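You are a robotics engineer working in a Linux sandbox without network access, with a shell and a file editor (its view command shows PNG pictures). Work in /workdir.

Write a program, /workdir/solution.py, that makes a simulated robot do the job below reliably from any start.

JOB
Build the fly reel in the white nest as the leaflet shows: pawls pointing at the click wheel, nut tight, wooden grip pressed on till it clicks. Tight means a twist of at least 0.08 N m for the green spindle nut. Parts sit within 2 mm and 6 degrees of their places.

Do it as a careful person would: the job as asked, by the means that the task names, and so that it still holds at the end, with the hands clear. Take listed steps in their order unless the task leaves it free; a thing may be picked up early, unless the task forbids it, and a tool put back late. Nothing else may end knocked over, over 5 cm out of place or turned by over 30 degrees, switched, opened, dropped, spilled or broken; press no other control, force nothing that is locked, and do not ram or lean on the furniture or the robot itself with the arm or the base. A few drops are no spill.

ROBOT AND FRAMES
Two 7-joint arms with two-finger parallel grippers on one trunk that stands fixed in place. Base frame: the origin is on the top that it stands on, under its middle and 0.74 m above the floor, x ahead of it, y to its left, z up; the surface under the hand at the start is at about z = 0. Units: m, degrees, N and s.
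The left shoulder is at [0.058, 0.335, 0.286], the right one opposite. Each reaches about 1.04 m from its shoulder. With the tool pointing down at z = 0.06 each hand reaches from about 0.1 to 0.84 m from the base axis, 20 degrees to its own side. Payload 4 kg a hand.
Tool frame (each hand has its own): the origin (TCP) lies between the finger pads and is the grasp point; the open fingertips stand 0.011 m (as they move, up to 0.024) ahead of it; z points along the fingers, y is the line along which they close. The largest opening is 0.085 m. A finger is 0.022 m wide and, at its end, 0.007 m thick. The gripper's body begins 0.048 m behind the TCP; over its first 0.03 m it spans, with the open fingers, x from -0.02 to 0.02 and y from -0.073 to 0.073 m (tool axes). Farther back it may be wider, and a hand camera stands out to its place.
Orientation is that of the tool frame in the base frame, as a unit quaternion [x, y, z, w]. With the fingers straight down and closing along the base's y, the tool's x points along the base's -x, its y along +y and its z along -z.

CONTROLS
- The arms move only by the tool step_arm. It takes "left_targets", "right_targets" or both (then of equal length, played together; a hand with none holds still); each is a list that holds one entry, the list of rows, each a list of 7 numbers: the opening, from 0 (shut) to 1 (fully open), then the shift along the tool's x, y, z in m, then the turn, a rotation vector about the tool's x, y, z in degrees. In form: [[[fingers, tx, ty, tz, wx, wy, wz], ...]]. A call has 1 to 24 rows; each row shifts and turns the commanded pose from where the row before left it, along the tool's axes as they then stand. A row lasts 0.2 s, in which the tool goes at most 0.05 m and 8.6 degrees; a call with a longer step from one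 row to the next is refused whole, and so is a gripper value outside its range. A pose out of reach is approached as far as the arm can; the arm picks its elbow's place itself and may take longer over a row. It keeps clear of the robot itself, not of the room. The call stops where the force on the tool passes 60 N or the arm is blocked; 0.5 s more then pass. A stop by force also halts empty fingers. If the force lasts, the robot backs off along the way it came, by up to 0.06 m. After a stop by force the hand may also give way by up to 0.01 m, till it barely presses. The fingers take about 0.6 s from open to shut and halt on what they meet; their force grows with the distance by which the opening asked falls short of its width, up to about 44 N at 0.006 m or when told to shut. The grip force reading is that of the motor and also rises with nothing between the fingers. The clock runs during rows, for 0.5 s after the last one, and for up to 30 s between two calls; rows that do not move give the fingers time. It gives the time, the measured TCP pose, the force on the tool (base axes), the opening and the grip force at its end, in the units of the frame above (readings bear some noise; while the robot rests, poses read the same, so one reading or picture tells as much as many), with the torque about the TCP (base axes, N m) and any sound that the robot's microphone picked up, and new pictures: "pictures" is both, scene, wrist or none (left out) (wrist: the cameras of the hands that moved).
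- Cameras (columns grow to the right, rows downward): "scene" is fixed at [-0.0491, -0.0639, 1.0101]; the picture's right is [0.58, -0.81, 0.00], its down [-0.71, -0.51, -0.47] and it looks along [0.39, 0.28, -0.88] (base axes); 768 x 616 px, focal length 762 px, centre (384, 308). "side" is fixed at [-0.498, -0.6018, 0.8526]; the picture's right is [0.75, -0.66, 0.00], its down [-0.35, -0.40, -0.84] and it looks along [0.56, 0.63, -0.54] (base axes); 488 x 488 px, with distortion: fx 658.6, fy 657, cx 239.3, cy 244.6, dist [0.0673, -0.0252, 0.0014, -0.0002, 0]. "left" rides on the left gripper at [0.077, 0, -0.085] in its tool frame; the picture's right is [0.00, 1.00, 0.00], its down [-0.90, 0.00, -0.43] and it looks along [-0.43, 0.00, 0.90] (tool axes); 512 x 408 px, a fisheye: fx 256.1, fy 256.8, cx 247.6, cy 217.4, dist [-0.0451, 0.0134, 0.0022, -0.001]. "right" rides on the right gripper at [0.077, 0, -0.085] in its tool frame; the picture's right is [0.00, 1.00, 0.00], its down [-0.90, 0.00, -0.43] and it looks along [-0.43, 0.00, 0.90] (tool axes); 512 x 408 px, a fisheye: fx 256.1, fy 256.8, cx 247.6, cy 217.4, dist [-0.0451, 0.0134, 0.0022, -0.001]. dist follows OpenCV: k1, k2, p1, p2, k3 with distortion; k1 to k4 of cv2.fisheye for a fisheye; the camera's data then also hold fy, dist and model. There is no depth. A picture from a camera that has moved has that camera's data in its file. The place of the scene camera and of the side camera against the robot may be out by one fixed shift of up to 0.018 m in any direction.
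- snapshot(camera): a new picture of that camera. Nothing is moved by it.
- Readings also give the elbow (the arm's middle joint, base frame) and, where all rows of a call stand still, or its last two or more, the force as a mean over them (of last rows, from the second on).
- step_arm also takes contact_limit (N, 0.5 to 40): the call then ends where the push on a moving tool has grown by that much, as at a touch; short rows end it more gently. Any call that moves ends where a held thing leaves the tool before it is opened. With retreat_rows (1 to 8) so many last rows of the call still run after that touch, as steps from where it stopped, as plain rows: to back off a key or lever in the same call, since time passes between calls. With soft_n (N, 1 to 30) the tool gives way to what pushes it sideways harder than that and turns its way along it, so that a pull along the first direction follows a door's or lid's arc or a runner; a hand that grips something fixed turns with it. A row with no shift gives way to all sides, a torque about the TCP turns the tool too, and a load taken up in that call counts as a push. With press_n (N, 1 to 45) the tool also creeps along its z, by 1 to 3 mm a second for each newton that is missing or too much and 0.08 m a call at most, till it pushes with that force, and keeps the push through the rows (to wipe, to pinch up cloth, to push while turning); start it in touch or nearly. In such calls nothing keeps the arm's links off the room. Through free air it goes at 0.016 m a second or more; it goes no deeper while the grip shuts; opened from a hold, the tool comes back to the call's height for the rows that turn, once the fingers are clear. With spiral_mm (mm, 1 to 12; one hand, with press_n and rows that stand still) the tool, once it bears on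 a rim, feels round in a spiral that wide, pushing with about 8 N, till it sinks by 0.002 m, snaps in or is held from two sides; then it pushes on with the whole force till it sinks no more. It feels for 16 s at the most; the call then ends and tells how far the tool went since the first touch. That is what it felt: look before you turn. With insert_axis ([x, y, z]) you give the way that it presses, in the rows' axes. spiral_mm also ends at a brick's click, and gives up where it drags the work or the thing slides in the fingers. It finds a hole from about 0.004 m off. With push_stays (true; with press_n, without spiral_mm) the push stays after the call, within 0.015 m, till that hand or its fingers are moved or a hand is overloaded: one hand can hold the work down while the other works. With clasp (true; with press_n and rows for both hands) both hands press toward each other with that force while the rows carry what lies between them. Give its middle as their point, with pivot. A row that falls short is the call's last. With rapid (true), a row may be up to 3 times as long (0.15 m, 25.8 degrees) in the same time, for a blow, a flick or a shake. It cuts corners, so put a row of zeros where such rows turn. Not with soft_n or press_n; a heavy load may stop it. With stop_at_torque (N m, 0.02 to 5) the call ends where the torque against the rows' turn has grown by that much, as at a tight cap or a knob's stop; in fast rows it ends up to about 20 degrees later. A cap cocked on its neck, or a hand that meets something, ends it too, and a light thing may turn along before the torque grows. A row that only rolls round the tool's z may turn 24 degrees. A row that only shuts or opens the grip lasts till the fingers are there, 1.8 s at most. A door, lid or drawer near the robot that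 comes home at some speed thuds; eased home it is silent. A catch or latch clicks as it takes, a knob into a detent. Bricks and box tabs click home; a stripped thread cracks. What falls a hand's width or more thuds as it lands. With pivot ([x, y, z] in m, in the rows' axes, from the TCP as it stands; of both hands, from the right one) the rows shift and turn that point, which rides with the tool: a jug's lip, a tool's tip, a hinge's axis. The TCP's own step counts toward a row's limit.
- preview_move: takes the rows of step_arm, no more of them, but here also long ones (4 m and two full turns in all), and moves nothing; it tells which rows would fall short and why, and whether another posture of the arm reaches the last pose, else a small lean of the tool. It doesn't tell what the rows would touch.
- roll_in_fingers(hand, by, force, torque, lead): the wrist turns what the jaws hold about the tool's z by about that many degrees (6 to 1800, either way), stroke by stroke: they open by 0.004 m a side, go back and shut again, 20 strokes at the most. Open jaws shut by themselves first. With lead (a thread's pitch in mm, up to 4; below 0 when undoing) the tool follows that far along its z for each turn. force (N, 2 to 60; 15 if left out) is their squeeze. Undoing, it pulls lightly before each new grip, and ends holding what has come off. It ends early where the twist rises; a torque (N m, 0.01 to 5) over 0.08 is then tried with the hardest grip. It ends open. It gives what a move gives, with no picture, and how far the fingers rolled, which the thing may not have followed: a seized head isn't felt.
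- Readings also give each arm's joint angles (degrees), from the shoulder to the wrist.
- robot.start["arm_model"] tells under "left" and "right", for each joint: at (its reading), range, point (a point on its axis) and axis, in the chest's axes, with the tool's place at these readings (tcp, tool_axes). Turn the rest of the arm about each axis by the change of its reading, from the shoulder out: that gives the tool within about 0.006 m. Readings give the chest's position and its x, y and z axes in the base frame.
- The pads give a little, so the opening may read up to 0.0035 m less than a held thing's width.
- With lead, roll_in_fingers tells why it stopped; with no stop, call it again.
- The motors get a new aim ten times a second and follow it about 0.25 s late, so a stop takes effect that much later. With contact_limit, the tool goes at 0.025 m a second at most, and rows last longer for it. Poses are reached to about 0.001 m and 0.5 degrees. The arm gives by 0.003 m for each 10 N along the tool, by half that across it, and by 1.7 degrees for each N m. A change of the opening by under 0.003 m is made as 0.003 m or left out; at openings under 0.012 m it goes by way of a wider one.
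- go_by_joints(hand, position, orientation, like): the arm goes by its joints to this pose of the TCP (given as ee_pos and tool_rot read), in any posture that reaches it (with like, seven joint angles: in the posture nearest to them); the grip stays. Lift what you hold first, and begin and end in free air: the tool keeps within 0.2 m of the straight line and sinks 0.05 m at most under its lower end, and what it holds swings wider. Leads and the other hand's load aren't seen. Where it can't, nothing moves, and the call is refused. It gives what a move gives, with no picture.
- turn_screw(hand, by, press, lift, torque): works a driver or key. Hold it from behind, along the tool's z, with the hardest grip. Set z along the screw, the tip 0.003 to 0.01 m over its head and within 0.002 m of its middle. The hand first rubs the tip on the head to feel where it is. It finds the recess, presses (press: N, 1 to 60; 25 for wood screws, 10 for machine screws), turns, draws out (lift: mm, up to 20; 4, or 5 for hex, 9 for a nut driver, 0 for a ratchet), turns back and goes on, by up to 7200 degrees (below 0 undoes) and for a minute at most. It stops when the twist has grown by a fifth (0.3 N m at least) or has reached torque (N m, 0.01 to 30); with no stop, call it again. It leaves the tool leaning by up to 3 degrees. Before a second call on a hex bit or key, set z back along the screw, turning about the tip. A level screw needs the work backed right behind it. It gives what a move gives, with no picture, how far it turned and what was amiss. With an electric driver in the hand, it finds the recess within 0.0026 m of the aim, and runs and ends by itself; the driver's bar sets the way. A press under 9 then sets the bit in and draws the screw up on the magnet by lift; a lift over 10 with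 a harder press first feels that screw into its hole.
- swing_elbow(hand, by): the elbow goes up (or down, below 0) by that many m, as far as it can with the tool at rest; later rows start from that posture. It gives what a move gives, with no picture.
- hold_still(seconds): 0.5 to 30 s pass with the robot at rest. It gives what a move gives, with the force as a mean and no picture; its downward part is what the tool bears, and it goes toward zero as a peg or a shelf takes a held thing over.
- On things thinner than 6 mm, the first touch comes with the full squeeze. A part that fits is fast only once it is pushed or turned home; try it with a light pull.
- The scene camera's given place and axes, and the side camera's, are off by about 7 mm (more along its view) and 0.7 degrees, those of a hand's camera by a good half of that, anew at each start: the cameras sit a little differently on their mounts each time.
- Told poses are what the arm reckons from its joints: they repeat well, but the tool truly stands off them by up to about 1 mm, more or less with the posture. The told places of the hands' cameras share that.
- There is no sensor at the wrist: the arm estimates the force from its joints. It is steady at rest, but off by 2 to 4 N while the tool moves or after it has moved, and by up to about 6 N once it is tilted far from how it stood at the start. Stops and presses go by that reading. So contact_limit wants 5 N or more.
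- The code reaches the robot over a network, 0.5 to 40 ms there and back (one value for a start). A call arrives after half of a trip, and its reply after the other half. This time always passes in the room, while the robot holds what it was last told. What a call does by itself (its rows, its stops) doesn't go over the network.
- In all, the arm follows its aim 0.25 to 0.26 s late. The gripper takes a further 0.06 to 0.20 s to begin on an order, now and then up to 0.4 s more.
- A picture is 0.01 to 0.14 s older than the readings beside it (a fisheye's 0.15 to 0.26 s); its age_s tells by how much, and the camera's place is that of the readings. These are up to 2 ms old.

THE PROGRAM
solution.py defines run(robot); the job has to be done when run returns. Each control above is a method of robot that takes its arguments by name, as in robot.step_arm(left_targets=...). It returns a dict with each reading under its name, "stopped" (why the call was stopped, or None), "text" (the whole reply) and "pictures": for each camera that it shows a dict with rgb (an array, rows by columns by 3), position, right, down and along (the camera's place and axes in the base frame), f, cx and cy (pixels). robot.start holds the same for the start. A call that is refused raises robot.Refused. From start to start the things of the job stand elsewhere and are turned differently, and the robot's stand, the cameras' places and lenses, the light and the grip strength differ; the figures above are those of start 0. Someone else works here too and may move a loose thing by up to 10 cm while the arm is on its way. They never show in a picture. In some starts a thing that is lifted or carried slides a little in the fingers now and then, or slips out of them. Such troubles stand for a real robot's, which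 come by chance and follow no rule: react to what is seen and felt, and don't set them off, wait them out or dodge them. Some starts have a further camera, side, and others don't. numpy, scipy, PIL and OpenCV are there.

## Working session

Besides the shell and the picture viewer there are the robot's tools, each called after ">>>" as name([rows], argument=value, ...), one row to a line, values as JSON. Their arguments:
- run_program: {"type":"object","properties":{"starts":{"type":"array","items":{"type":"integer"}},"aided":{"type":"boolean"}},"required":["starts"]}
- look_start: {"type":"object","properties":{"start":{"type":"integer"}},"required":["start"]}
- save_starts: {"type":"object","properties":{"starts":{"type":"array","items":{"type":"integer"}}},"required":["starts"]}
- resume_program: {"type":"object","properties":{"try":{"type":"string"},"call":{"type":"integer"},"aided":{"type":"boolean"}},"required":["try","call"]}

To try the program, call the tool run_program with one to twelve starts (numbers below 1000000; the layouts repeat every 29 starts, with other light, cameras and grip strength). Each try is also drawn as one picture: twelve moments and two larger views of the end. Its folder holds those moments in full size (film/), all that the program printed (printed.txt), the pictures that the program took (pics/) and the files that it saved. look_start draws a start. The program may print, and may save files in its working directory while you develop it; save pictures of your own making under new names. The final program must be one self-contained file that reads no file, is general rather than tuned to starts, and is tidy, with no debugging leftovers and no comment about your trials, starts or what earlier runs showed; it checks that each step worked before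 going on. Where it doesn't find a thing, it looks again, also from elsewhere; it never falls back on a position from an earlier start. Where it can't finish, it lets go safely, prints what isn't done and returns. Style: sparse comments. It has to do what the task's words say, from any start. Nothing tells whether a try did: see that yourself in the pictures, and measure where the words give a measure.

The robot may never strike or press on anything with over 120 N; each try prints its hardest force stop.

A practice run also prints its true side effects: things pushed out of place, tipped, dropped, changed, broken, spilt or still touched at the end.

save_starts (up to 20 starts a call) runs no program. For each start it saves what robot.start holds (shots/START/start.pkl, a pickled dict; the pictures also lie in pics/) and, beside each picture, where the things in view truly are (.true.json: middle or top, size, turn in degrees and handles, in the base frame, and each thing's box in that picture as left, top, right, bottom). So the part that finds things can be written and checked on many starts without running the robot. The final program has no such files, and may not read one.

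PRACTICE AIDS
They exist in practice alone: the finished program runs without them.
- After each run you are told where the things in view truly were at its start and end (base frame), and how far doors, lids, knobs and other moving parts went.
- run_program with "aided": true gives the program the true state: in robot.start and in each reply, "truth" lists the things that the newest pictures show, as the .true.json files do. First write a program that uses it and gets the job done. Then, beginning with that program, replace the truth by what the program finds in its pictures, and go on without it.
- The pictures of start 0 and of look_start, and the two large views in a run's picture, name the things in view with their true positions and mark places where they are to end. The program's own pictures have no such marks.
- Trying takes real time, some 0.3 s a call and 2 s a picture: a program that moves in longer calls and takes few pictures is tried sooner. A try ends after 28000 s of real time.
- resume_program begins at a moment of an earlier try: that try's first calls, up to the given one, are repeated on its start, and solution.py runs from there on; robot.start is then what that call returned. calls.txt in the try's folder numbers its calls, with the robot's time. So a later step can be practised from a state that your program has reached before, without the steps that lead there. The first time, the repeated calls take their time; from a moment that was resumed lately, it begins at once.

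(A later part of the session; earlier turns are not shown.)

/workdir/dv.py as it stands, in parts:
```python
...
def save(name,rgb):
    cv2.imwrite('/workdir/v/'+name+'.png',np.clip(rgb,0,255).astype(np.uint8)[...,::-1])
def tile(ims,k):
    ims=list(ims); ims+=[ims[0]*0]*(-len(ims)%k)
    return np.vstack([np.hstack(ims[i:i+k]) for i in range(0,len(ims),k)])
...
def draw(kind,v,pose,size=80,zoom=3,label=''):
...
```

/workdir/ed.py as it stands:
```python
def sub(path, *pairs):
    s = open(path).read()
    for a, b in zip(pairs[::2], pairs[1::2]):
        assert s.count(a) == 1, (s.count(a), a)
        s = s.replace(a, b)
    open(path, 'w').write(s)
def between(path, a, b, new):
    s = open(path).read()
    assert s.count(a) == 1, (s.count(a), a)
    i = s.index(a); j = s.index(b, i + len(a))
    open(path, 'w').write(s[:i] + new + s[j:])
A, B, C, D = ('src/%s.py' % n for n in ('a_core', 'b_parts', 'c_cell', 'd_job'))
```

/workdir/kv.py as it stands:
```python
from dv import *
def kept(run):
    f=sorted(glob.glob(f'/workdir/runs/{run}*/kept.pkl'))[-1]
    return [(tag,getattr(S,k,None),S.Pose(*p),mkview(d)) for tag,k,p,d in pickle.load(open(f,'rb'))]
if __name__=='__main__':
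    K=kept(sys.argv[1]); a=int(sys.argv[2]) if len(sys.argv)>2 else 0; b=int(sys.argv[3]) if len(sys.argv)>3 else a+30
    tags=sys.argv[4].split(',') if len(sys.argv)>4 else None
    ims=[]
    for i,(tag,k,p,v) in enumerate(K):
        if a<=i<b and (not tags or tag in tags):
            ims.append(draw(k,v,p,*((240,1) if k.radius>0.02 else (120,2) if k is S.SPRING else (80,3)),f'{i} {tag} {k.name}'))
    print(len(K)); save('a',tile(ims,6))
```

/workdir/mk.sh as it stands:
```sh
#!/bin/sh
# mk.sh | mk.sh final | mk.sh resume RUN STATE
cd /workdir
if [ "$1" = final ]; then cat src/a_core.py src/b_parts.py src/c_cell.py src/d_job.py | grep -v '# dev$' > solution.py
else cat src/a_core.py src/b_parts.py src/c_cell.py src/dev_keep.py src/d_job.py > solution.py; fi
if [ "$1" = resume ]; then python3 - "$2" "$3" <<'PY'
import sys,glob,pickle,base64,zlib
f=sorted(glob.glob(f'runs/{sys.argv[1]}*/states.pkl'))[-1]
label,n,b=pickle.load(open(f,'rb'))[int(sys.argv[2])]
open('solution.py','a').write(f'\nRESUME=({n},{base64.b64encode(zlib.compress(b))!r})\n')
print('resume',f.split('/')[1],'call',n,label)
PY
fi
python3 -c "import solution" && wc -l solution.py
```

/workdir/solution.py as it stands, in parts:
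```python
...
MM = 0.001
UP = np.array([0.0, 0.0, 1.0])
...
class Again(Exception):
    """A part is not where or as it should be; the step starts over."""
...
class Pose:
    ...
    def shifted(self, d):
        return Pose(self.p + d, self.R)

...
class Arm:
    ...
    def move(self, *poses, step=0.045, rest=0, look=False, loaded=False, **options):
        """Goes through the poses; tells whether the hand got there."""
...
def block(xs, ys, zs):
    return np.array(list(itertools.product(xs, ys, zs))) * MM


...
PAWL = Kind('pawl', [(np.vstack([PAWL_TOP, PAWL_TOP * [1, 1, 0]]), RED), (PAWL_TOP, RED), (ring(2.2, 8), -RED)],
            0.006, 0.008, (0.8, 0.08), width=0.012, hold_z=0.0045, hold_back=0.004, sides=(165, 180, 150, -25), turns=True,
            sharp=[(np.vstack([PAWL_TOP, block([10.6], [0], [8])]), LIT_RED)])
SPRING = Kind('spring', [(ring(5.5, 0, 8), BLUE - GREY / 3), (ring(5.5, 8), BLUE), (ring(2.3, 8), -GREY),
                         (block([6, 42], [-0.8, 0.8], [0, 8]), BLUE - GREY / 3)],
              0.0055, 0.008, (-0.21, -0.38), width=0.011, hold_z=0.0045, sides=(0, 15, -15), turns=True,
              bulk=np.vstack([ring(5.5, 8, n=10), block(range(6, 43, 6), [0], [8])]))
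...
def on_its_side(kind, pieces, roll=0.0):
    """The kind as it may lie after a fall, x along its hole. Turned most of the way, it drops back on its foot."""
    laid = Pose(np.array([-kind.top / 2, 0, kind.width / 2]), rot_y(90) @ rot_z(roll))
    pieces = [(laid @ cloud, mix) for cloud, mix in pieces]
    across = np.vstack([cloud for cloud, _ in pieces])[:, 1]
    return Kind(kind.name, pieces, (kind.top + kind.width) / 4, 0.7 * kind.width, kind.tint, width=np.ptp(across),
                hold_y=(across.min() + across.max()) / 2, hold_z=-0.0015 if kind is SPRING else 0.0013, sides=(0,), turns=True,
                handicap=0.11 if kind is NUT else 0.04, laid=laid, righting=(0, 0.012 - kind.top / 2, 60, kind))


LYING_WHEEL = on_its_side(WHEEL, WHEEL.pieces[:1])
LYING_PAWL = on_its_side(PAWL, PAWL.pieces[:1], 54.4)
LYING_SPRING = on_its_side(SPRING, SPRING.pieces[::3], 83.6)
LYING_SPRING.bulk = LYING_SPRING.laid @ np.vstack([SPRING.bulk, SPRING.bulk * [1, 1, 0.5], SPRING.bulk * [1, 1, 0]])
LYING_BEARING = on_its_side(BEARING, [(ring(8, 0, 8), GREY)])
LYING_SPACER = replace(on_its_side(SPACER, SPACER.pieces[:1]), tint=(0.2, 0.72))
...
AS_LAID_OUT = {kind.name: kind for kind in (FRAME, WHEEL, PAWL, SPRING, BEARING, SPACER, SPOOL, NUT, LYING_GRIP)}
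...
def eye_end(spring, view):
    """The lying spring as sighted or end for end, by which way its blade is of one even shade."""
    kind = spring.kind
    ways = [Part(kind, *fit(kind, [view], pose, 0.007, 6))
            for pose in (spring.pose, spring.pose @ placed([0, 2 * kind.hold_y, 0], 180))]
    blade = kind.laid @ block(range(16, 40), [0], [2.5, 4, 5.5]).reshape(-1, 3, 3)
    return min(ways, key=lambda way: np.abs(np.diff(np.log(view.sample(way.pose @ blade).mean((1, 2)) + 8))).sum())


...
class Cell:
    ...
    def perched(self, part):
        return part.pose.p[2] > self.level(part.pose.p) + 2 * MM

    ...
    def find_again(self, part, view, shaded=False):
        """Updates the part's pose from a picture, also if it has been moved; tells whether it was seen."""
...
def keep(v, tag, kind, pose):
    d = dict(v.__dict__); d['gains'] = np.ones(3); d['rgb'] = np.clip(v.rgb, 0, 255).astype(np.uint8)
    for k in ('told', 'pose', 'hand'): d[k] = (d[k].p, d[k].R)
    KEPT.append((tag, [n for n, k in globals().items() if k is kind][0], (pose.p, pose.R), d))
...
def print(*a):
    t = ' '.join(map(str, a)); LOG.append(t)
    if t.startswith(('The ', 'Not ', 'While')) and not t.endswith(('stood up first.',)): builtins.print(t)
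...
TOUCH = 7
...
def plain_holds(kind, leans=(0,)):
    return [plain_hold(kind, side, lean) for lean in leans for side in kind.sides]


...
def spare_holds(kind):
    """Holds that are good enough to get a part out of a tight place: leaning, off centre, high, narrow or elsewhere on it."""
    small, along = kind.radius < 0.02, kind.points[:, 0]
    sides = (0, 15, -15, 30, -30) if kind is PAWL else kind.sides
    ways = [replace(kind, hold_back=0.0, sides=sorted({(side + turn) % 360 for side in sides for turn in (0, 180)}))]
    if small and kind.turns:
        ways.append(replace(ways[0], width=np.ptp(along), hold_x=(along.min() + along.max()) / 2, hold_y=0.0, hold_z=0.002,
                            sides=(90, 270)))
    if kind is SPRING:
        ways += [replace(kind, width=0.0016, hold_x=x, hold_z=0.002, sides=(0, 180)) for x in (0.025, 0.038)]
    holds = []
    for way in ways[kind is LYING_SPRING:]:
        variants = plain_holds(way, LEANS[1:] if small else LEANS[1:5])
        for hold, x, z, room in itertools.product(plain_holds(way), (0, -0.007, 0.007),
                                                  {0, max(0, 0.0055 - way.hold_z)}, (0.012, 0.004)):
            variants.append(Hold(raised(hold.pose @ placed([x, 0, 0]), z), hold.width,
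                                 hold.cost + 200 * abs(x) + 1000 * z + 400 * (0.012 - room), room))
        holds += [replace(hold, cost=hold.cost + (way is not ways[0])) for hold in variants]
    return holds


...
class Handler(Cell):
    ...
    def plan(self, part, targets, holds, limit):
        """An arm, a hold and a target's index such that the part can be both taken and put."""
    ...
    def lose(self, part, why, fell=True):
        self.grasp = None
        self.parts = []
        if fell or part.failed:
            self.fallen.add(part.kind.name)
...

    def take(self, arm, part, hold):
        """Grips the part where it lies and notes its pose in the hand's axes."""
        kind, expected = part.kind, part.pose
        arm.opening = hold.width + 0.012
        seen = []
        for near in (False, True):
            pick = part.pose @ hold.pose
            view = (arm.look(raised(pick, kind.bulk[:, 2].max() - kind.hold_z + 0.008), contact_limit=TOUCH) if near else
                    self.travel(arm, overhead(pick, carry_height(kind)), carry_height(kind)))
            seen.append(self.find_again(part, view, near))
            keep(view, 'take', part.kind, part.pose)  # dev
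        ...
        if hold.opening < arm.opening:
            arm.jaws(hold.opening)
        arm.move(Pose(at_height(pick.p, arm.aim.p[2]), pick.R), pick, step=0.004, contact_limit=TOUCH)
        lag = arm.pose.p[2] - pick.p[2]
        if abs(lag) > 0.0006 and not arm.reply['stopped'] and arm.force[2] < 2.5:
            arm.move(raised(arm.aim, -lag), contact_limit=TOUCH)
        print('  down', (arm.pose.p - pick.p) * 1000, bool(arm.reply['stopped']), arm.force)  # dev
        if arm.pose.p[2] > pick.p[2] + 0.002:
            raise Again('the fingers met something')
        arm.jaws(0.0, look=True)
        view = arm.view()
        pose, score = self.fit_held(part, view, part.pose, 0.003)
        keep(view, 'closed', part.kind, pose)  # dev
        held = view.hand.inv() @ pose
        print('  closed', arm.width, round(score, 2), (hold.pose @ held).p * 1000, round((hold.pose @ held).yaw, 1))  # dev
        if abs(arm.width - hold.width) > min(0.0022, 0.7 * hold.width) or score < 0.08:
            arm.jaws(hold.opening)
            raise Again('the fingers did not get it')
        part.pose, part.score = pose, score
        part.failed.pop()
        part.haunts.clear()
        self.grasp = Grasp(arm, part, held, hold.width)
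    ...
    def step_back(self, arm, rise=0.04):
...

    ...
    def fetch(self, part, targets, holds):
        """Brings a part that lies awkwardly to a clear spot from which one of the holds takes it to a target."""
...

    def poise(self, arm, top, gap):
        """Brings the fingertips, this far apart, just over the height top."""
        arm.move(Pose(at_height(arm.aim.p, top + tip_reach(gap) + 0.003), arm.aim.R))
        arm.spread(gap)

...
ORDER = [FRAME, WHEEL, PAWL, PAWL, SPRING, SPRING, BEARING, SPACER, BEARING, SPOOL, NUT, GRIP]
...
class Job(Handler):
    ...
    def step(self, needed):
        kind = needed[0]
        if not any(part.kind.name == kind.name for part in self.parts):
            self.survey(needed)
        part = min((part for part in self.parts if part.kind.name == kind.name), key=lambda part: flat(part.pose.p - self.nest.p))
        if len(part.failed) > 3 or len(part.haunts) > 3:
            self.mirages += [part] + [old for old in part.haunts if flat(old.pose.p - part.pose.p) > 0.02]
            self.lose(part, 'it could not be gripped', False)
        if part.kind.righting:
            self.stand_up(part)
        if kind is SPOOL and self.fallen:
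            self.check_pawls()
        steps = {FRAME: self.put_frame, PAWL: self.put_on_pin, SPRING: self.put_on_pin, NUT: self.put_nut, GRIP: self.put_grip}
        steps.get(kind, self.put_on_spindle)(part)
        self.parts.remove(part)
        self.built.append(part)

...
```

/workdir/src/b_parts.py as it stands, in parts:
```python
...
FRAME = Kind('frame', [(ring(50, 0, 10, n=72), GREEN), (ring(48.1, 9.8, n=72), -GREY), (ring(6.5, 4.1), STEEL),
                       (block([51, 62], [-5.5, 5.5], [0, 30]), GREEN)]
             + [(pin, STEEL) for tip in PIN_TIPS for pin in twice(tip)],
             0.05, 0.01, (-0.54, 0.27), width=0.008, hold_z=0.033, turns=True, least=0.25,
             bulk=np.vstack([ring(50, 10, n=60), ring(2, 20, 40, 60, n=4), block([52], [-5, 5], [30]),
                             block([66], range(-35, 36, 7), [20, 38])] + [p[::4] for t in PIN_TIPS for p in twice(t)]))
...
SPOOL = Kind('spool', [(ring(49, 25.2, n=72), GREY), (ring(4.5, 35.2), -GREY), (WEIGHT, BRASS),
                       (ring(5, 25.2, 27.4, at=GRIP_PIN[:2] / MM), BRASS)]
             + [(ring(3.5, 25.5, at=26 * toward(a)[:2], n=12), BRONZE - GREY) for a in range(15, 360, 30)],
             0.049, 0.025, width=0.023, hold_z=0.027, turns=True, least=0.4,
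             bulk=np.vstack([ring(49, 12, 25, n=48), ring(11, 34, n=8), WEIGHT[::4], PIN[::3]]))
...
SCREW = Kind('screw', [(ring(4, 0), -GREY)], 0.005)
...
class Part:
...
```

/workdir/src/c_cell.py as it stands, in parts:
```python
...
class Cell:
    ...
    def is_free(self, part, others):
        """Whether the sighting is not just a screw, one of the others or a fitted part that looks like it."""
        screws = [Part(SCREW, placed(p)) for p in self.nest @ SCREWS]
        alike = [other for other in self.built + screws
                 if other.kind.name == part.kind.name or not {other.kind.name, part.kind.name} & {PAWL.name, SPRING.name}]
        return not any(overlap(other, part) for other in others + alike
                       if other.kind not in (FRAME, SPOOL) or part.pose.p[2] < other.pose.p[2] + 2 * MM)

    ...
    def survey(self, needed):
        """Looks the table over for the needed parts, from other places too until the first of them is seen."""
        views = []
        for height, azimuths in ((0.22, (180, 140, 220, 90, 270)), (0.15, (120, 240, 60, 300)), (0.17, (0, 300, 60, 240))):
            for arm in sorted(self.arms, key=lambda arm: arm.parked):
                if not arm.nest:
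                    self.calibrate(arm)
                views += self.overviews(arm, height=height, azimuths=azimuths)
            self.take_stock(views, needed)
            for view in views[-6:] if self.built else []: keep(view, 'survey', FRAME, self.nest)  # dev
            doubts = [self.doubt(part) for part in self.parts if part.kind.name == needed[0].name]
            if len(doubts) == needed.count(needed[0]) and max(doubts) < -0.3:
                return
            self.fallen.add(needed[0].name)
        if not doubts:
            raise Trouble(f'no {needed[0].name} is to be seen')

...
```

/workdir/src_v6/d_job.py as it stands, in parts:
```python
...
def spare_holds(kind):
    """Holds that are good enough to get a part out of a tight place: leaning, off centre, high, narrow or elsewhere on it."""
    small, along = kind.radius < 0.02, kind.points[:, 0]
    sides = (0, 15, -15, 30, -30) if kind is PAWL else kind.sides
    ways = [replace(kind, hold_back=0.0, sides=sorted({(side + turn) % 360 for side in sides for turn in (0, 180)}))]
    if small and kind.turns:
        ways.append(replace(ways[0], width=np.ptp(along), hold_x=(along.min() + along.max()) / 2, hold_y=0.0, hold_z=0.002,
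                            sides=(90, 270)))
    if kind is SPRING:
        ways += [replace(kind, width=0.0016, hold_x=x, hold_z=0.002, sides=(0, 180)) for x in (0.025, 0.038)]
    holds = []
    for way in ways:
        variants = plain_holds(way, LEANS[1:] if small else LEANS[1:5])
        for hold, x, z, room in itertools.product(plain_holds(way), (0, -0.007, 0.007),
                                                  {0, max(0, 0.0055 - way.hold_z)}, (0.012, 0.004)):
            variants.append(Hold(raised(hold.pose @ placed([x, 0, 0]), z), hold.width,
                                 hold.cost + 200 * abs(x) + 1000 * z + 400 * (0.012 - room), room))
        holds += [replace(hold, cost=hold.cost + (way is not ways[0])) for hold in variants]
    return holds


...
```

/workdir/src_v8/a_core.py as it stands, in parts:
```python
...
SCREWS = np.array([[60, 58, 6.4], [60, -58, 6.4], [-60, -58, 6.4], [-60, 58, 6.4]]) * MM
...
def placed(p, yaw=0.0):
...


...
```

View /workdir/v/a.png

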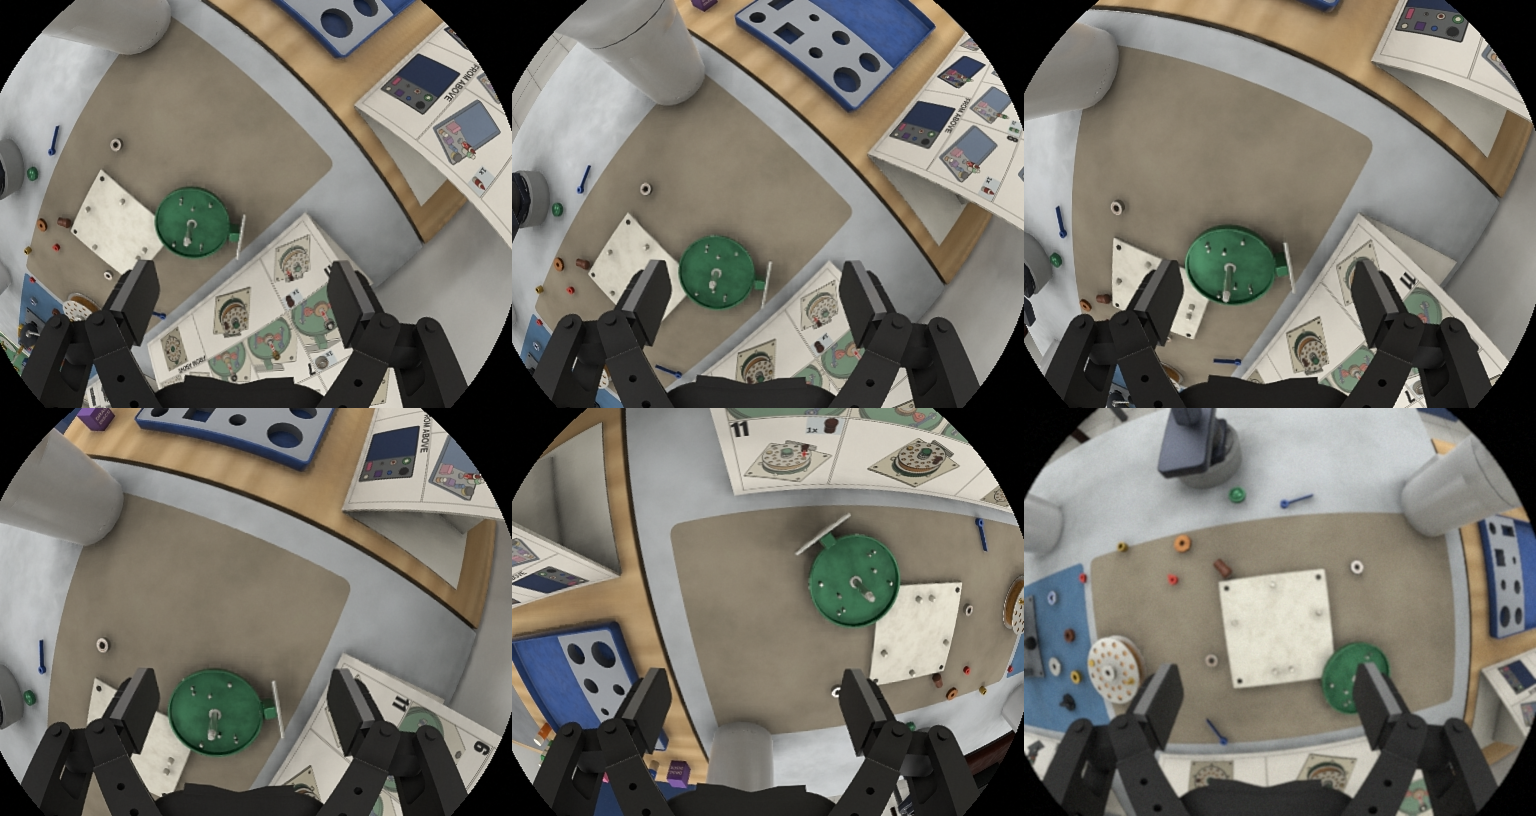

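```bash
cd /workdir && python3 - <<'E'
from ed import *
sub(C,"screws = [Part(SCREW, placed(p)) for p in self.nest @ SCREWS]","screws = [Part(SCREW, placed(p)) for p in self.nest @ SCREWS if part.kind not in (FRAME, SPOOL)]",
"            for view in views[-6:] if self.built else []:","            for view in views[-6:] if self.built or self.fallen else []:")
E
./mk.sh resume 065_start115 1;  grep -v "preview\|push" runs/065_start109*/log.txt | sed -n '/state 4 /,/bearing call/p' | cut -c1-170 | grep -v "unwound\|^stock" | head -120
```

```text
resume 065_start115 call 56 frame
1772 solution.py
== state 4 spring call 99
plan spring left [-73.  -0.] [11. -0.] [ 0.   0.  28.7] 11 3.9 [  7.  33. -41. 118.  33.  41.  25.]
  seen [0.56 0.37] 0.0 0.66
  seen [-0.16 -0.01] 0.0 0.55
  down [ 0.18 -0.16  0.2 ] False [-1.1  0.  -1. ]
  closed 0.0109 0.44 [ 0.04 -0.33 -0.28] -0.1
   SHORT [331.87 111.11  60.48] [11. -0.] [346.3 -17.3 105.4] [-57.  -0.] [-0.8 -0.8 -1. ] [30.8, 36.9, -29.6, 101.6, 23.7, 47.7, -14.2] {'stopped': 'stopped in row 5 (le
The spring once more: it slipped out of the fingers.
== state 5 spring call 107
plan spring right [187.  -0.] [191.  -0.] [ 0.   0.  26.7] 11 4.3 [ 27.  59. -73.  58.  56.  93.  99.]
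  seen [ 0.14 -0.34] 0.2 0.57
  seen [-0.06 -0.11] -0.2 0.47
  down [-0.37  0.16 -0.2 ] False [-1.4  1.4 -1. ]
  closed 0.0109 0.34 [ 0.14 -0.18 -0.02] 0.7
  carried 0.0109 0.53 [ 0.05 -0.1  -0.  ] 0.3
  base [ 0.11 -0.24] 0.12 0.38
  lowered [0.07 0.84 0.88] False [-1.8 -2.5  1.2] 
  base [0.83 0.21] 0.0 0.44
  placed [ 0.41 -0.55] -0.2 0.59
== state 6 spring call 137
plan spring left [-85.  -0.] [11. -0.] [ 0.   0.  26.7] 11 5.4 [ 24.  33. -50.  64.  24.  93. -62.]
  seen [0.58 0.34] -0.3 0.64
  seen [-0.02  0.23] 0.3 0.54
  down [ 0.19 -0.44 -0.5 ] False [-2.9 -1.6 -1.3]
  closed 0.0109 0.42 [-0.13 -0.15  0.46] -0.7
   SHORT [331.63 110.5   57.74] [12. -0.] [256.6  -0.6 105.8] [12.  0.] [-1.7 -0.4 -0.5] [33.1, 32.1, -36.4, 113.9, 27.6, 42.6, -97.9] {'stopped': 'stopped in row 21 (lef
The spring once more: it slipped out of the fingers.
== state 7 spring call 151
plan spring right [-78.  -0.] [-60. -60.] [ 8.   18.17 19.86] 47 2.0 [ 28.  56. -64.  58.  48.  89. 102.]
  seen [-0.58 -1.35] -1.0 0.63
  seen [-0.03  0.01] 0.1 0.59
  down [-1.08 -0.14 -0.36] False [-1.8  0.8 -0.7]
   SHORT [252.18 -66.36  19.86] [-79.  -0.] [245.3 -66.4  28.8] [-79.   0.] [-16.3  -3.4  25.1] [48.0, 33.6, -7.8, 129.2, 11.3, 18.1, -144.0] {}
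  closed 0.0106 0.15 [ 1.7   7.93 -9.27] 2.2
The spring once more: the fingers did not get it.
== state 8 spring call 177
plan spring right [-79.  -0.] [-60. -60.] [ 8.   18.17 19.86] 47 5.5 [  48.   33.   -8.  129.   11.   19. -143.]
   SHORT [252.18 -66.36 105.  ] [-79.  -0.] [257.1 -66.5  92.8] [-80.  -1.] [-1.2 -0.6 -2.1] [46.8, 24.0, -8.9, 125.2, 8.4, 31.5, -142.1] {}
  seen [15.77  6.93] -0.1 0.6
The spring once more: it lay elsewhere.
== state 9 spring call 182
plan spring right [-79.  -0.] [-60. -60.] [ 8.   18.17 19.86] 47 1.5 [  56.   21.    3.  126.   -2.   33. -131.]
  seen [ 0.03 -0.29] -0.0 0.62
  seen [0.19 0.26] 0.2 0.55
  down [ 0.23 -0.27 -0.26] False [-1.6  0.8 -0.5]
   SHORT [268.17 -59.43  19.86] [-79.  -0.] [266.8 -59.   30.2] [-79.   0.] [-6.1 -2.4 20.1] [54.0, 33.6, 2.3, 126.8, -4.1, 19.2, -127.4] {'stopped': 'stopped in row 3 (r
  closed 0.0 0.14 [  2.41  -1.67 -13.44] 4.7
The spring once more: the fingers did not get it.
== state 10 spring call 191
plan spring right [-79.  -0.] [-60. -60.] [ 8.   18.17 19.86] 47 5.5 [  54.   33.    2.  127.   -4.   20. -127.]
  seen [17.47  4.52] -1.1 0.59
The spring once more: it lay elsewhere.
== state 11 spring call 194
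plan spring right [-80.  -0.] [-60. -60.] [ 8.   18.17 19.86] 47 1.5 [  56.   24.    5.  123.   -3.   33. -128.]
  seen [ 0.18 -0.03] -0.0 0.58
  seen [-0.33  0.19] 0.4 0.55
  down [ 0.97 -0.18 -1.26] True [-1.7 -0.1 -0.6]
   SHORT [285.43 -55.02  18.6 ] [-80.  -0.] [282.  -54.1  28.6] [-80.   0.] [-12.3  -3.9  24. ] [54.0, 34.5, 3.8, 125.1, -5.8, 19.6, -125.3] {}
  closed 0.0201 0.13 [ 1.41  2.08 -8.37] 8.0
The spring once more: the fingers did not get it.
== state 12 spring call 201
plan spring right [-80.  -0.] [-60. -60.] [ 8.   18.17 19.86] 47 5.5 [  54.   34.    4.  125.   -6.   20. -125.]
   SHORT [285.43 -55.02 105.  ] [-80.  -0.] [289.8 -55.6  92.5] [-80.  -1.] [-1.9 -0.3 -2.4] [54.0, 26.6, 5.8, 119.3, -4.8, 35.7, -125.1] {}
  seen [19.44  6.82] -0.8 0.6
The spring once more: it lay elsewhere.
== state 13 spring call 206
plan spring right [-81.  -0.] [-60. -60.] [ 8.   18.17 19.86] 47 1.6 [  62.   24.   16.  121.  -11.   36. -119.]
  seen [0.21 0.19] 0.0 0.61
  seen [-0.19 -0.16] -0.0 0.58
  down [ 0.68 -0.06  0.44] False [-1.1  0.1 -0.3]
   SHORT [304.82 -48.44  20.61] [-81.  -0.] [302.1 -47.6  28.7] [-80.   0.] [-10.2  -2.7  19.3] [56.7, 36.0, 10.7, 121.2, -16.6, 24.0, -113.2] {}
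  closed 0.0106 0.11 [ 2.37  2.62 -8.79] 4.6
The spring once more: the fingers did not get it.
== state 14 spring call 214
The spring once more: it could not be gripped.
== state 15 spring call 214
   SHORT [408.8 -64.8 220. ] [180.  -0.] [411.5 -64.9 209.2] [180.   0.] [-2.   0.2 -0.8] [16.9, 26.5, -29.5, 95.1, 14.7, 62.4, 128.9] {}
plan spring left [-81.  -0.] [240. -60.] [ 8.   18.17 19.86] 47 1.7 [-97.  39. -98. 137.  32.  43.  38.]
  seen [ 0.65 -0.15] 0.2 0.64
  seen [ 0.08 -0.1 ] 0.6 0.56
  down [-0.92 -0.16  0.04] False [-0.7  0.8 -2.1]
   SHORT [321.22 -43.94  19.86] [-80.  -0.] [314.5 -48.7  30.8] [-80.   0.] [-15.4  -0.4  21.6] [28.6, 51.4, -44.5, 103.1, 49.1, 47.0, -18.0] {}
  closed 0.0205 0.31 [ -5.68  11.6  -10.82] -4.5
The spring once more: the fingers did not get it.
== state 16 spring call 275
plan spring left [-80.  -0.] [240. -60.] [ 8.   18.17 19.86] 47 5.6 [ 29.  51. -45. 103.  48.  48. -17.]
   SHORT [321.22 -43.94 105.  ] [-80.  -0.] [327.6 -38.9  92.5] [-80.  -0.] [-3.3 -0.3 -2.1] [23.1, 45.9, -49.9, 100.7, 42.2, 54.1, -10.3] {}
  seen [12.23 -1.78] -0.4 0.62
The spring once more: it lay elsewhere.
== state 17 spring call 280
plan spring left [-81.  -0.] [240. -60.] [ 8.   18.17 19.86] 47 1.6 [ 24.  45. -51. 100.  42.  56. -11.]
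  seen [-0.25 -0.14] 0.1 0.66
  seen [-0.06  0.12] 0.3 0.59
  down [ 0.16  0.13 -0.56] False [-1.8  1.   1.8]
   SHORT [333.14 -45.73  19.86] [-80.  -0.] [326.4 -50.   30.5] [-81.   0.] [-16.2   0.3  19.9] [28.1, 51.9, -44.2, 101.5, 48.8, 47.7, -16.0] {}
  closed 0.0195 0.28 [ -4.35  11.72 -10.6 ] -4.0
The spring once more: the fingers did not get it.
== state 18 spring call 287
plan spring left [-80.  -0.] [240. -60.] [ 8.   18.17 19.86] 47 5.6 [ 28.  52. -44. 102.  49.  48. -16.]
   SHORT [333.14 -45.73 105.  ] [-80.  -0.] [340.3 -40.6  94.2] [-80.  -0.] [-1.8 -2.4 -0.6] [22.7, 46.3, -49.4, 98.8, 41.8, 55.0, -8.6] {}
  seen [ 9.91 13.42] 81.1 0.64
The spring once more: it lay elsewhere.
== state 19 spring call 292
plan spring left [16. -0.] [11. -0.] [ 0.   0.  26.7] 11 3.8 [ 24.  46. -50.  98.  41.  57. -10.]
  seen [0.26 0.08] -0.5 0.61
  seen [ 0.32 -0.46] 0.4 0.57
  down [0.63 0.18 0.1 ] False [-1.9  0.7 -1. ]
  closed 0.0109 0.43 [-1.   -0.62 -0.06] 0.8
  carried 0.0109 0.58 [ 0.18  0.15 -0.  ] -0.1
  base [0.51 0.71] -0.11 0.42
  lowered [-0.04  0.02  1.23] False [-1.5  1.7  3.9] 
  base [-0.88 -0.43] 0.37 0.47
  placed [0.39 0.13] -0.6 0.55
== state 20 bearing call 305
```

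>>> resume_program(try="065_start115", call=56, aided=true)

```text
start 115: the program ran to its end; ended at 1143 s after 395 calls; force stops 0; side effects: none; picture: runs/066_start115/film.png
truly, at the start (base frame, m): fly reel frame middle [0.291, 0.275, 0.031], turned 68.0 degrees; bronze click wheel middle [0.13, -0.027, 0.004], turned 19.0 degrees; red pawl middle [0.177, -0.04, 0.004], turned 42.0 degrees; pawl spring middle [0.074, 0.125, 0.004], turned 22.0 degrees; small spool bearing middle [0.164, 0.202, 0.004], turned 61.0 degrees; red pawl middle [0.163, -0.208, 0.004], turned -155.0 degrees; pawl spring middle [0.392, 0.011, 0.004], turned 122.0 degrees; small spool bearing middle [0.285, 0.013, 0.004], turned 166.0 degrees; brass bearing spacer middle [0.124, -0.124, 0.007], turned 67.0 degrees; fly reel spool middle [0.303, -0.14, 0.02], turned 73.0 degrees; green spindle nut middle [0.067, 0.046, 0.007], turned -88.0 degrees; wooden grip middle [0.167, 0.03, 0.007], turned -138.0 degrees; fly reel leaflet middle [0.515, 0.131, 0.133], turned -83.0 degrees; knurled rotor nut middle [0.324, -0.239, 0.007], turned -83.0 degrees; winged drag nut middle [0.38, -0.283, 0.01], turned -83.0 degrees; care kit leaflet middle [0.39, 0.68, 0.133], turned -83.0 degrees
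truly, at the end (base frame, m): fly reel frame middle [0.251, 0.101, 0.037], turned -83.0 degrees; bronze click wheel middle [0.243, 0.1, 0.015], turned -158.0 degrees; red pawl middle [0.246, 0.079, 0.014], turned -82.0 degrees; pawl spring middle [0.243, 0.069, 0.014], turned -83.0 degrees; small spool bearing middle [0.243, 0.1, 0.045], turned 56.0 degrees; red pawl middle [0.241, 0.121, 0.014], turned 98.0 degrees; pawl spring middle [0.243, 0.131, 0.014], turned 97.0 degrees; small spool bearing middle [0.243, 0.1, 0.023], turned 174.0 degrees; brass bearing spacer middle [0.243, 0.1, 0.034], turned 105.0 degrees; fly reel spool middle [0.243, 0.1, 0.041], turned -83.0 degrees; green spindle nut middle [0.243, 0.1, 0.066], turned -41.0 degrees; wooden grip middle [0.248, 0.062, 0.062], turned 156.0 degrees; care kit leaflet middle [0.39, 0.68, 0.133], turned -83.0 degrees; orange wax stick middle [0.0, 0.787, 0.028], turned -83.0 degrees; scrap tray middle [0.226, -0.556, 0.011], turned -83.0 degrees; care kit case middle [0.138, 0.605, 0.012], turned -83.0 degrees
The frame once more: it did not settle between the pegs.
The click wheel once more: it slipped out of the fingers.
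The click wheel once more: it had to be moved first.
The spring once more: it had to be moved first.
The nut once more: it had to be moved first.
The grip once more: it slipped out of the fingers.
The grip once more: it had to be moved first.
The fly reel is built.
The verdict: 11 seen; frame z 0.037 tilt 0 odd: [('bronze click wheel', np.float64(0.3), 0, 180)]
```

```bash
cd /workdir && python3 - <<'E'
from ed import *
sub(B,"hold_z=-0.0015 if kind is SPRING else 0.0013,","hold_z=0.0013,",
"""LYING_SPRING = on_its_side(SPRING, SPRING.pieces[::3], 83.6)
LYING_SPRING.bulk = LYING_SPRING.laid @ np.vstack([SPRING.bulk, SPRING.bulk * [1, 1, 0.5], SPRING.bulk * [1, 1, 0]])
""","""LYING_SPRING = replace(on_its_side(SPRING, SPRING.pieces[::3], 83.6), width=0.011, hold_y=0.0, hold_z=0.005,
                       bulk=np.vstack([block([-4, 0, 4], [-5, 0], [11]), block([-4, 0, 4], range(6, 43, 6), [4])]))
""","placed([0, 2 * kind.hold_y, 0], 180)","placed([0, 36 * MM, 0], 180)")
E
./mk.sh resume 065_start109 7; cat >> solution.py <<'E'
ORDER[6:]=[]
E
python3 - <<'E'
from kv import *
K=kept('066_start115')
ims=[draw(k,v,p,70,5,f'{i} {tag}') for i,(tag,k,p,v) in enumerate(K) if 'wheel' in k.name and tag!='survey']
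print(len(ims)); save('a',tile(ims[:3]+ims[-7:],5))
E
```

```text
resume 065_start109 call 151 spring
1772 solution.py
13
```

View /workdir/v/a.png

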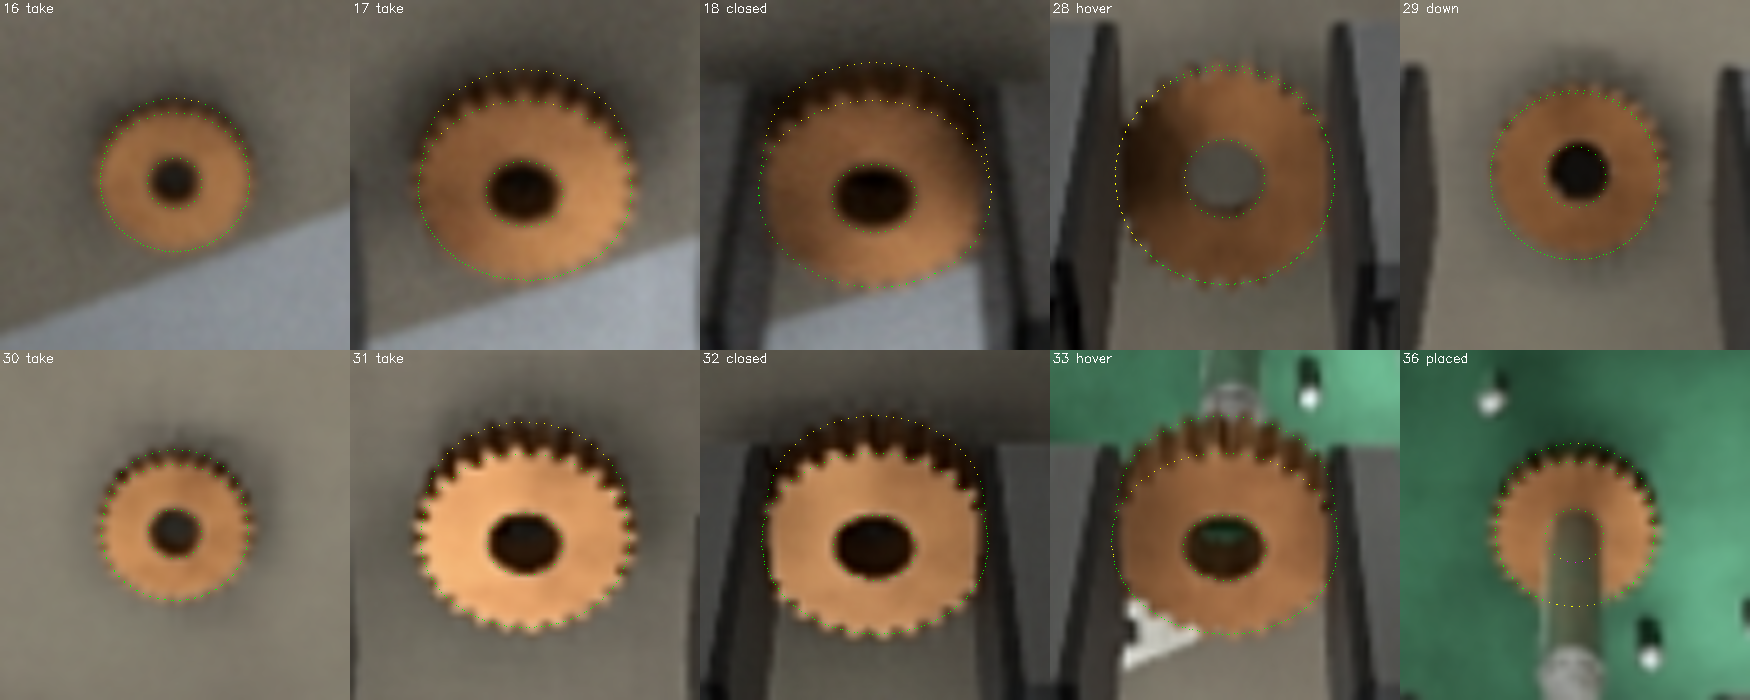

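>>> resume_program(try="065_start109", call=151, aided=true)

```text
start 109: the program ran to its end; ended at 1020 s after 234 calls; force stops 0; side effects: none; picture: runs/067_start109/film.png
truly, at the start (base frame, m): fly reel frame middle [0.396, 0.308, 0.031], turned 50.0 degrees; bronze click wheel middle [0.295, 0.003, 0.004], turned -64.0 degrees; red pawl middle [0.372, 0.017, 0.004], turned 116.0 degrees; pawl spring middle [0.149, -0.129, 0.004], turned 170.0 degrees; small spool bearing middle [0.497, 0.265, 0.004], turned -41.0 degrees; red pawl middle [0.393, -0.117, 0.004], turned -84.0 degrees; pawl spring middle [0.347, -0.036, 0.004], turned -178.0 degrees; small spool bearing middle [0.162, 0.304, 0.004], turned -90.0 degrees; brass bearing spacer middle [0.258, 0.208, 0.007], turned 132.0 degrees; fly reel spool middle [0.132, 0.145, 0.02], turned -154.0 degrees; green spindle nut middle [0.264, 0.282, 0.007], turned 3.0 degrees; wooden grip middle [0.272, 0.154, 0.007], turned -49.0 degrees; fly reel leaflet middle [0.62, 0.145, 0.133], turned -96.0 degrees; knurled rotor nut middle [0.366, -0.206, 0.007], turned -95.0 degrees; rusty bearing middle [0.296, -0.2, 0.006], turned -95.0 degrees; care kit leaflet middle [0.617, 0.681, 0.133], turned -95.0 degrees
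truly, at the end (base frame, m): fly reel frame middle [0.364, 0.14, 0.037], turned -94.0 degrees; bronze click wheel middle [0.356, 0.141, 0.016], turned -53.0 degrees; red pawl middle [0.357, 0.162, 0.014], turned 88.0 degrees; pawl spring middle [0.296, -0.063, 0.003], turned -180.0 degrees; small spool bearing middle [0.497, 0.265, 0.004], turned -41.0 degrees; red pawl middle [0.355, 0.12, 0.014], turned -93.0 degrees; pawl spring middle [0.362, 0.172, 0.014], turned 86.0 degrees; small spool bearing middle [0.162, 0.304, 0.004], turned -90.0 degrees; brass bearing spacer middle [0.258, 0.208, 0.007], turned 132.0 degrees; fly reel spool middle [0.132, 0.145, 0.02], turned -154.0 degrees; green spindle nut middle [0.264, 0.282, 0.007], turned 3.0 degrees; wooden grip middle [0.272, 0.154, 0.007], turned -49.0 degrees; gear brush middle [0.186, 0.85, 0.045], turned -95.0 degrees; orange wax stick middle [0.257, 0.864, 0.028], turned -95.0 degrees; yellow grease jar middle [0.181, 0.792, 0.021], turned -95.0 degrees; green cleaner flask middle [0.191, 0.906, 0.04], turned -95.0 degrees
The spring once more: the fingers did not get it.
The spring once more: the fingers did not get it.
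The spring once more: the fingers did not get it.
The spring once more: it had to be moved first.
The spring once more: the fingers did not get it.
The spring once more: it could not be gripped.
The spring once more: it lay elsewhere.
The spring once more: the fingers did not get it.
The spring once more: the fingers did not get it.
The spring once more: the fingers did not get it.
The spring once more: it had to be moved first.
The spring once more: the fingers did not get it.
The spring once more: it could not be gripped.
The spring once more: it was not where it had been seen.
The spring once more: it lay elsewhere.
The spring once more: the fingers did not get it.
Not done: the spring could not be fitted. Still to fit: spring
The verdict: 11 seen; frame z 0.037 tilt 0 odd: [('pawl spring', np.float64(181.2), 89.0, 90), ('small spool bearing', np.float64(189.0), 0, 0), ('small spool bearing', np.float64(254.4), 0, 0), ('brass bearing spacer', np.float64(122.0), 0, 0), ('fly reel spool', np.float64(225.0), 60.0, 0), ('green spindle nut', np.float64(178.8), 0, 0), ('wooden grip', np.float64(110.6), 0, 86)]
```

```bash
cd /workdir && grep "^plan\|down\|closed" runs/067_start109*/log.txt | cut -c1-100 | head -18;  python3 - <<'E'
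from kv import *
K=kept('067_start109')
ims=[draw(k,v,p,160,2,f'{i} {tag}') for i,(tag,k,p,v) in enumerate(K) if 'spring' in k.name and tag in('closed','take')]
print(len(ims)); save('a',tile(ims[:10],5))
E
```

```text
plan spring right [-79.  -0.] [-60. -60.] [ 8.   0.  29.2] 11 2.0 [ 28.  56. -65.  58.  48.  90. 102
  down [-0.51  0.15  0.  ] False [-0.4  1.  -1.2]
  closed 0.0 0.32 [ 1.46 -0.48 -4.55] 1.2
plan spring right [-79.  -0.] [-60. -60.] [ 8.   0.  29.2] 11 5.6 [  51.   32.   -6.  131.   11.   1
  down [-0.75 -0.14 -0.6 ] False [-1.5 -0.5 -1.4]
  closed 0.0 0.33 [ 1.44 -1.18 -4.61] 0.7
plan spring right [-80.  -0.] [-60. -60.] [ 8.   0.  29.2] 11 9.7 [  52.   32.   -5.  131.    9.   1
  down [-0.35 -0.31 -0.7 ] False [-1.3  0.1 -1. ]
  closed 0.0 0.29 [ 0.71  0.27 -4.7 ] 2.8
plan spring right [10. -0.] [-0. -0.] [ 0.   0.  26.2] 8 1.2 [  53.   32.   -4.  131.    7.   17. -1
  down [-0.47 -0.49 -0.1 ] False [-0.4 -1.1 -1.8]
  closed 0.0079 0.42 [-0.15  0.7   0.16] -0.4
plan spring right [-90.  -0.] [-60. -60.] [ 8.   0.  29.2] 11 2.0 [ 31.  32. -25. 123.  26.  31. -75
  down [-0.21 -0.23  0.3 ] False [-1.1 -0.7 -1.5]
  closed 0.0 0.24 [ 0.46 -0.51 -4.95] 3.7
plan spring left [205.  -0.] [11. -0.] [ 0.   0.  26.7] 11 4.5 [  53.   13.   53.  118.    3.   69. 
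plan spring left [270.  -0.] [240. -60.] [ 8.   0.  29.2] 11 1.7 [ 47.  36. -13.  98.  11.  47.  90.
  down [ 0.17  0.58 -0.2 ] False [-0.8 -0.2 -1.8]
37
```

View /workdir/v/a.png

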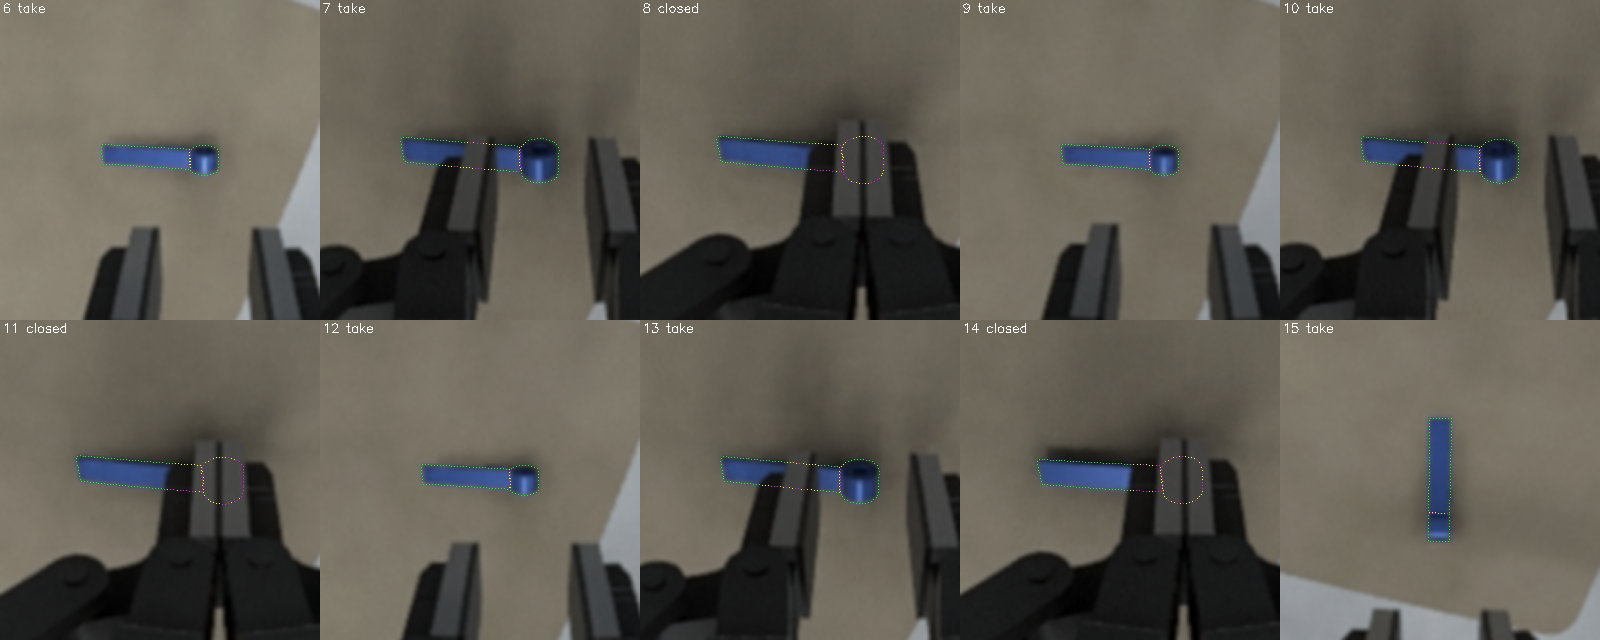

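```bash
cd /workdir && python3 - <<'E'
from ed import *
sub(B,"""LYING_SPRING = replace(on_its_side(SPRING, SPRING.pieces[::3], 83.6), width=0.011, hold_y=0.0, hold_z=0.005,
                       bulk=""","""LYING_SPRING = replace(on_its_side(SPRING, SPRING.pieces[::3], 83.6), **BY_ITS_FACES,
                       bulk=""",
"LYING_WHEEL = on_its_side(","BY_ITS_FACES = dict(width=0.008, hold_y=0.0, hold_z=0.002, sides=(90, 270), righting=None)\nLYING_WHEEL = on_its_side(",
"LYING_PAWL = on_its_side(PAWL, PAWL.pieces[:1], 54.4)","LYING_PAWL = replace(on_its_side(PAWL, PAWL.pieces[:1], 54.4), **BY_ITS_FACES)")
sub(D,"    if small and kind.turns:\n","    if small and kind.turns and 90 not in kind.sides:\n",
"for way in ways[kind is LYING_SPRING:]:","for way in ways:",
'''    def take(self, arm, part, hold):
        """Grips the part where it lies and notes its pose in the hand's axes."""
''','''    def straddle(self, arm, part, hold):
        """Brings the open fingers down on either side of the part, looking twice on the way."""
''',
"""            raise Again('the fingers met something')
""","""            raise Again('the fingers met something')

    def take(self, arm, part, hold):
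        \"\"\"Grips the part where it lies and notes its pose in the hand's axes.\"\"\"
        self.straddle(arm, part, hold)
""",
"    def poise(self, arm, top, gap):",'''    def tip_over(self, part):
        """Pushes a pawl or spring that lies on its side over onto its face, with a finger that rises as it goes."""
        ends, holds = [part.pose @ placed([x, 0, 0]) for x in (0.018, -0.018)], plain_holds(replace(part.kind, hold_z=0.0065))
        arm, hold, i = not self.perched(part) and self.plan(part, ends, holds, 10) or self.fetch(part, ends, holds)
        self.straddle(arm, part, hold)
        start, ahead = arm.aim, part.pose.R[:, 0] * (-1) ** i
        arm.move(*(start.shifted((x * ahead + z * UP) * MM) for x, z in ((5.5, 0), (9, 2.5), (13, 3.8), (18, 4))),
                 step=0.001, contact_limit=TOUCH)
        part.kind, part.pose = AS_LAID_OUT[part.kind.name], part.pose.shifted(0.01 * ahead) @ placed([0, 0, 0], 90)
        view = self.step_back(arm)
        keep(view, 'down', part.kind, part.pose)  # dev
        if not self.find_again(part, view):
            self.lose(part, 'it got away')
        raise Again('it had to be tipped over first')

    def poise(self, arm, top, gap):''',
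"        if part.kind.righting:\n","        if part.kind in (LYING_PAWL, LYING_SPRING):\n            self.tip_over(part)\n        if part.kind.righting:\n")
E
./mk.sh resume 065_start109 7; cat >> solution.py <<'E'
ORDER[6:]=[]
E
grep -l "plan pawl.*\] 14 " runs/*/log.txt
```

```text
resume 065_start109 call 151 spring
1794 solution.py
runs/044_start63/log.txt
runs/045_start65/log.txt
runs/047_start65/log.txt
runs/050_start67/log.txt
runs/050_start75/log.txt
```

>>> resume_program(try="065_start109", call=151, aided=true)

```text
start 109: the program ran to its end; ended at 493 s after 48 calls; force stops 0; side effects: none; picture: runs/068_start109/film.png
truly, at the start (base frame, m): fly reel frame middle [0.396, 0.308, 0.031], turned 50.0 degrees; bronze click wheel middle [0.295, 0.003, 0.004], turned -64.0 degrees; red pawl middle [0.372, 0.017, 0.004], turned 116.0 degrees; pawl spring middle [0.149, -0.129, 0.004], turned 170.0 degrees; small spool bearing middle [0.497, 0.265, 0.004], turned -41.0 degrees; red pawl middle [0.393, -0.117, 0.004], turned -84.0 degrees; pawl spring middle [0.347, -0.036, 0.004], turned -178.0 degrees; small spool bearing middle [0.162, 0.304, 0.004], turned -90.0 degrees; brass bearing spacer middle [0.258, 0.208, 0.007], turned 132.0 degrees; fly reel spool middle [0.132, 0.145, 0.02], turned -154.0 degrees; green spindle nut middle [0.264, 0.282, 0.007], turned 3.0 degrees; wooden grip middle [0.272, 0.154, 0.007], turned -49.0 degrees; fly reel leaflet middle [0.62, 0.145, 0.133], turned -96.0 degrees; knurled rotor nut middle [0.366, -0.206, 0.007], turned -95.0 degrees; rusty bearing middle [0.296, -0.2, 0.006], turned -95.0 degrees; care kit leaflet middle [0.617, 0.681, 0.133], turned -95.0 degrees
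truly, at the end (base frame, m): fly reel frame middle [0.363, 0.14, 0.037], turned -95.0 degrees; bronze click wheel middle [0.355, 0.141, 0.016], turned -55.0 degrees; red pawl middle [0.357, 0.162, 0.014], turned 86.0 degrees; pawl spring middle [0.361, 0.109, 0.014], turned -97.0 degrees; small spool bearing middle [0.497, 0.265, 0.004], turned -41.0 degrees; red pawl middle [0.35, 0.118, 0.014], turned -9.0 degrees; pawl spring middle [0.361, 0.172, 0.014], turned 84.0 degrees; small spool bearing middle [0.162, 0.304, 0.004], turned -90.0 degrees; brass bearing spacer middle [0.258, 0.208, 0.007], turned 132.0 degrees; fly reel spool middle [0.132, 0.145, 0.02], turned -154.0 degrees; green spindle nut middle [0.264, 0.282, 0.007], turned 3.0 degrees; wooden grip middle [0.272, 0.154, 0.007], turned -49.0 degrees; gear brush middle [0.186, 0.85, 0.045], turned -95.0 degrees; orange wax stick middle [0.257, 0.864, 0.028], turned -95.0 degrees; yellow grease jar middle [0.181, 0.792, 0.021], turned -95.0 degrees; green cleaner flask middle [0.191, 0.906, 0.04], turned -95.0 degrees
The spring once more: the fingers did not get it.
The spring once more: it lay elsewhere.
The spring once more: it seemed to lie out of reach.
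Not done: the spring lies out of reach. Still to fit: spring
The verdict: 11 seen; frame z 0.037 tilt 0 odd: [('pawl spring', np.float64(12.7), 2.0, 0), ('small spool bearing', np.float64(189.7), 0, 0), ('red pawl', np.float64(3.6), 86.0, 0), ('small spool bearing', np.float64(253.6), 0, 0), ('brass bearing spacer', np.float64(121.1), 0, 0), ('fly reel spool', np.float64(224.1), 59.0, 0), ('green spindle nut', np.float64(178.1), 0, 0), ('wooden grip', np.float64(109.3), 0, 86)]
```

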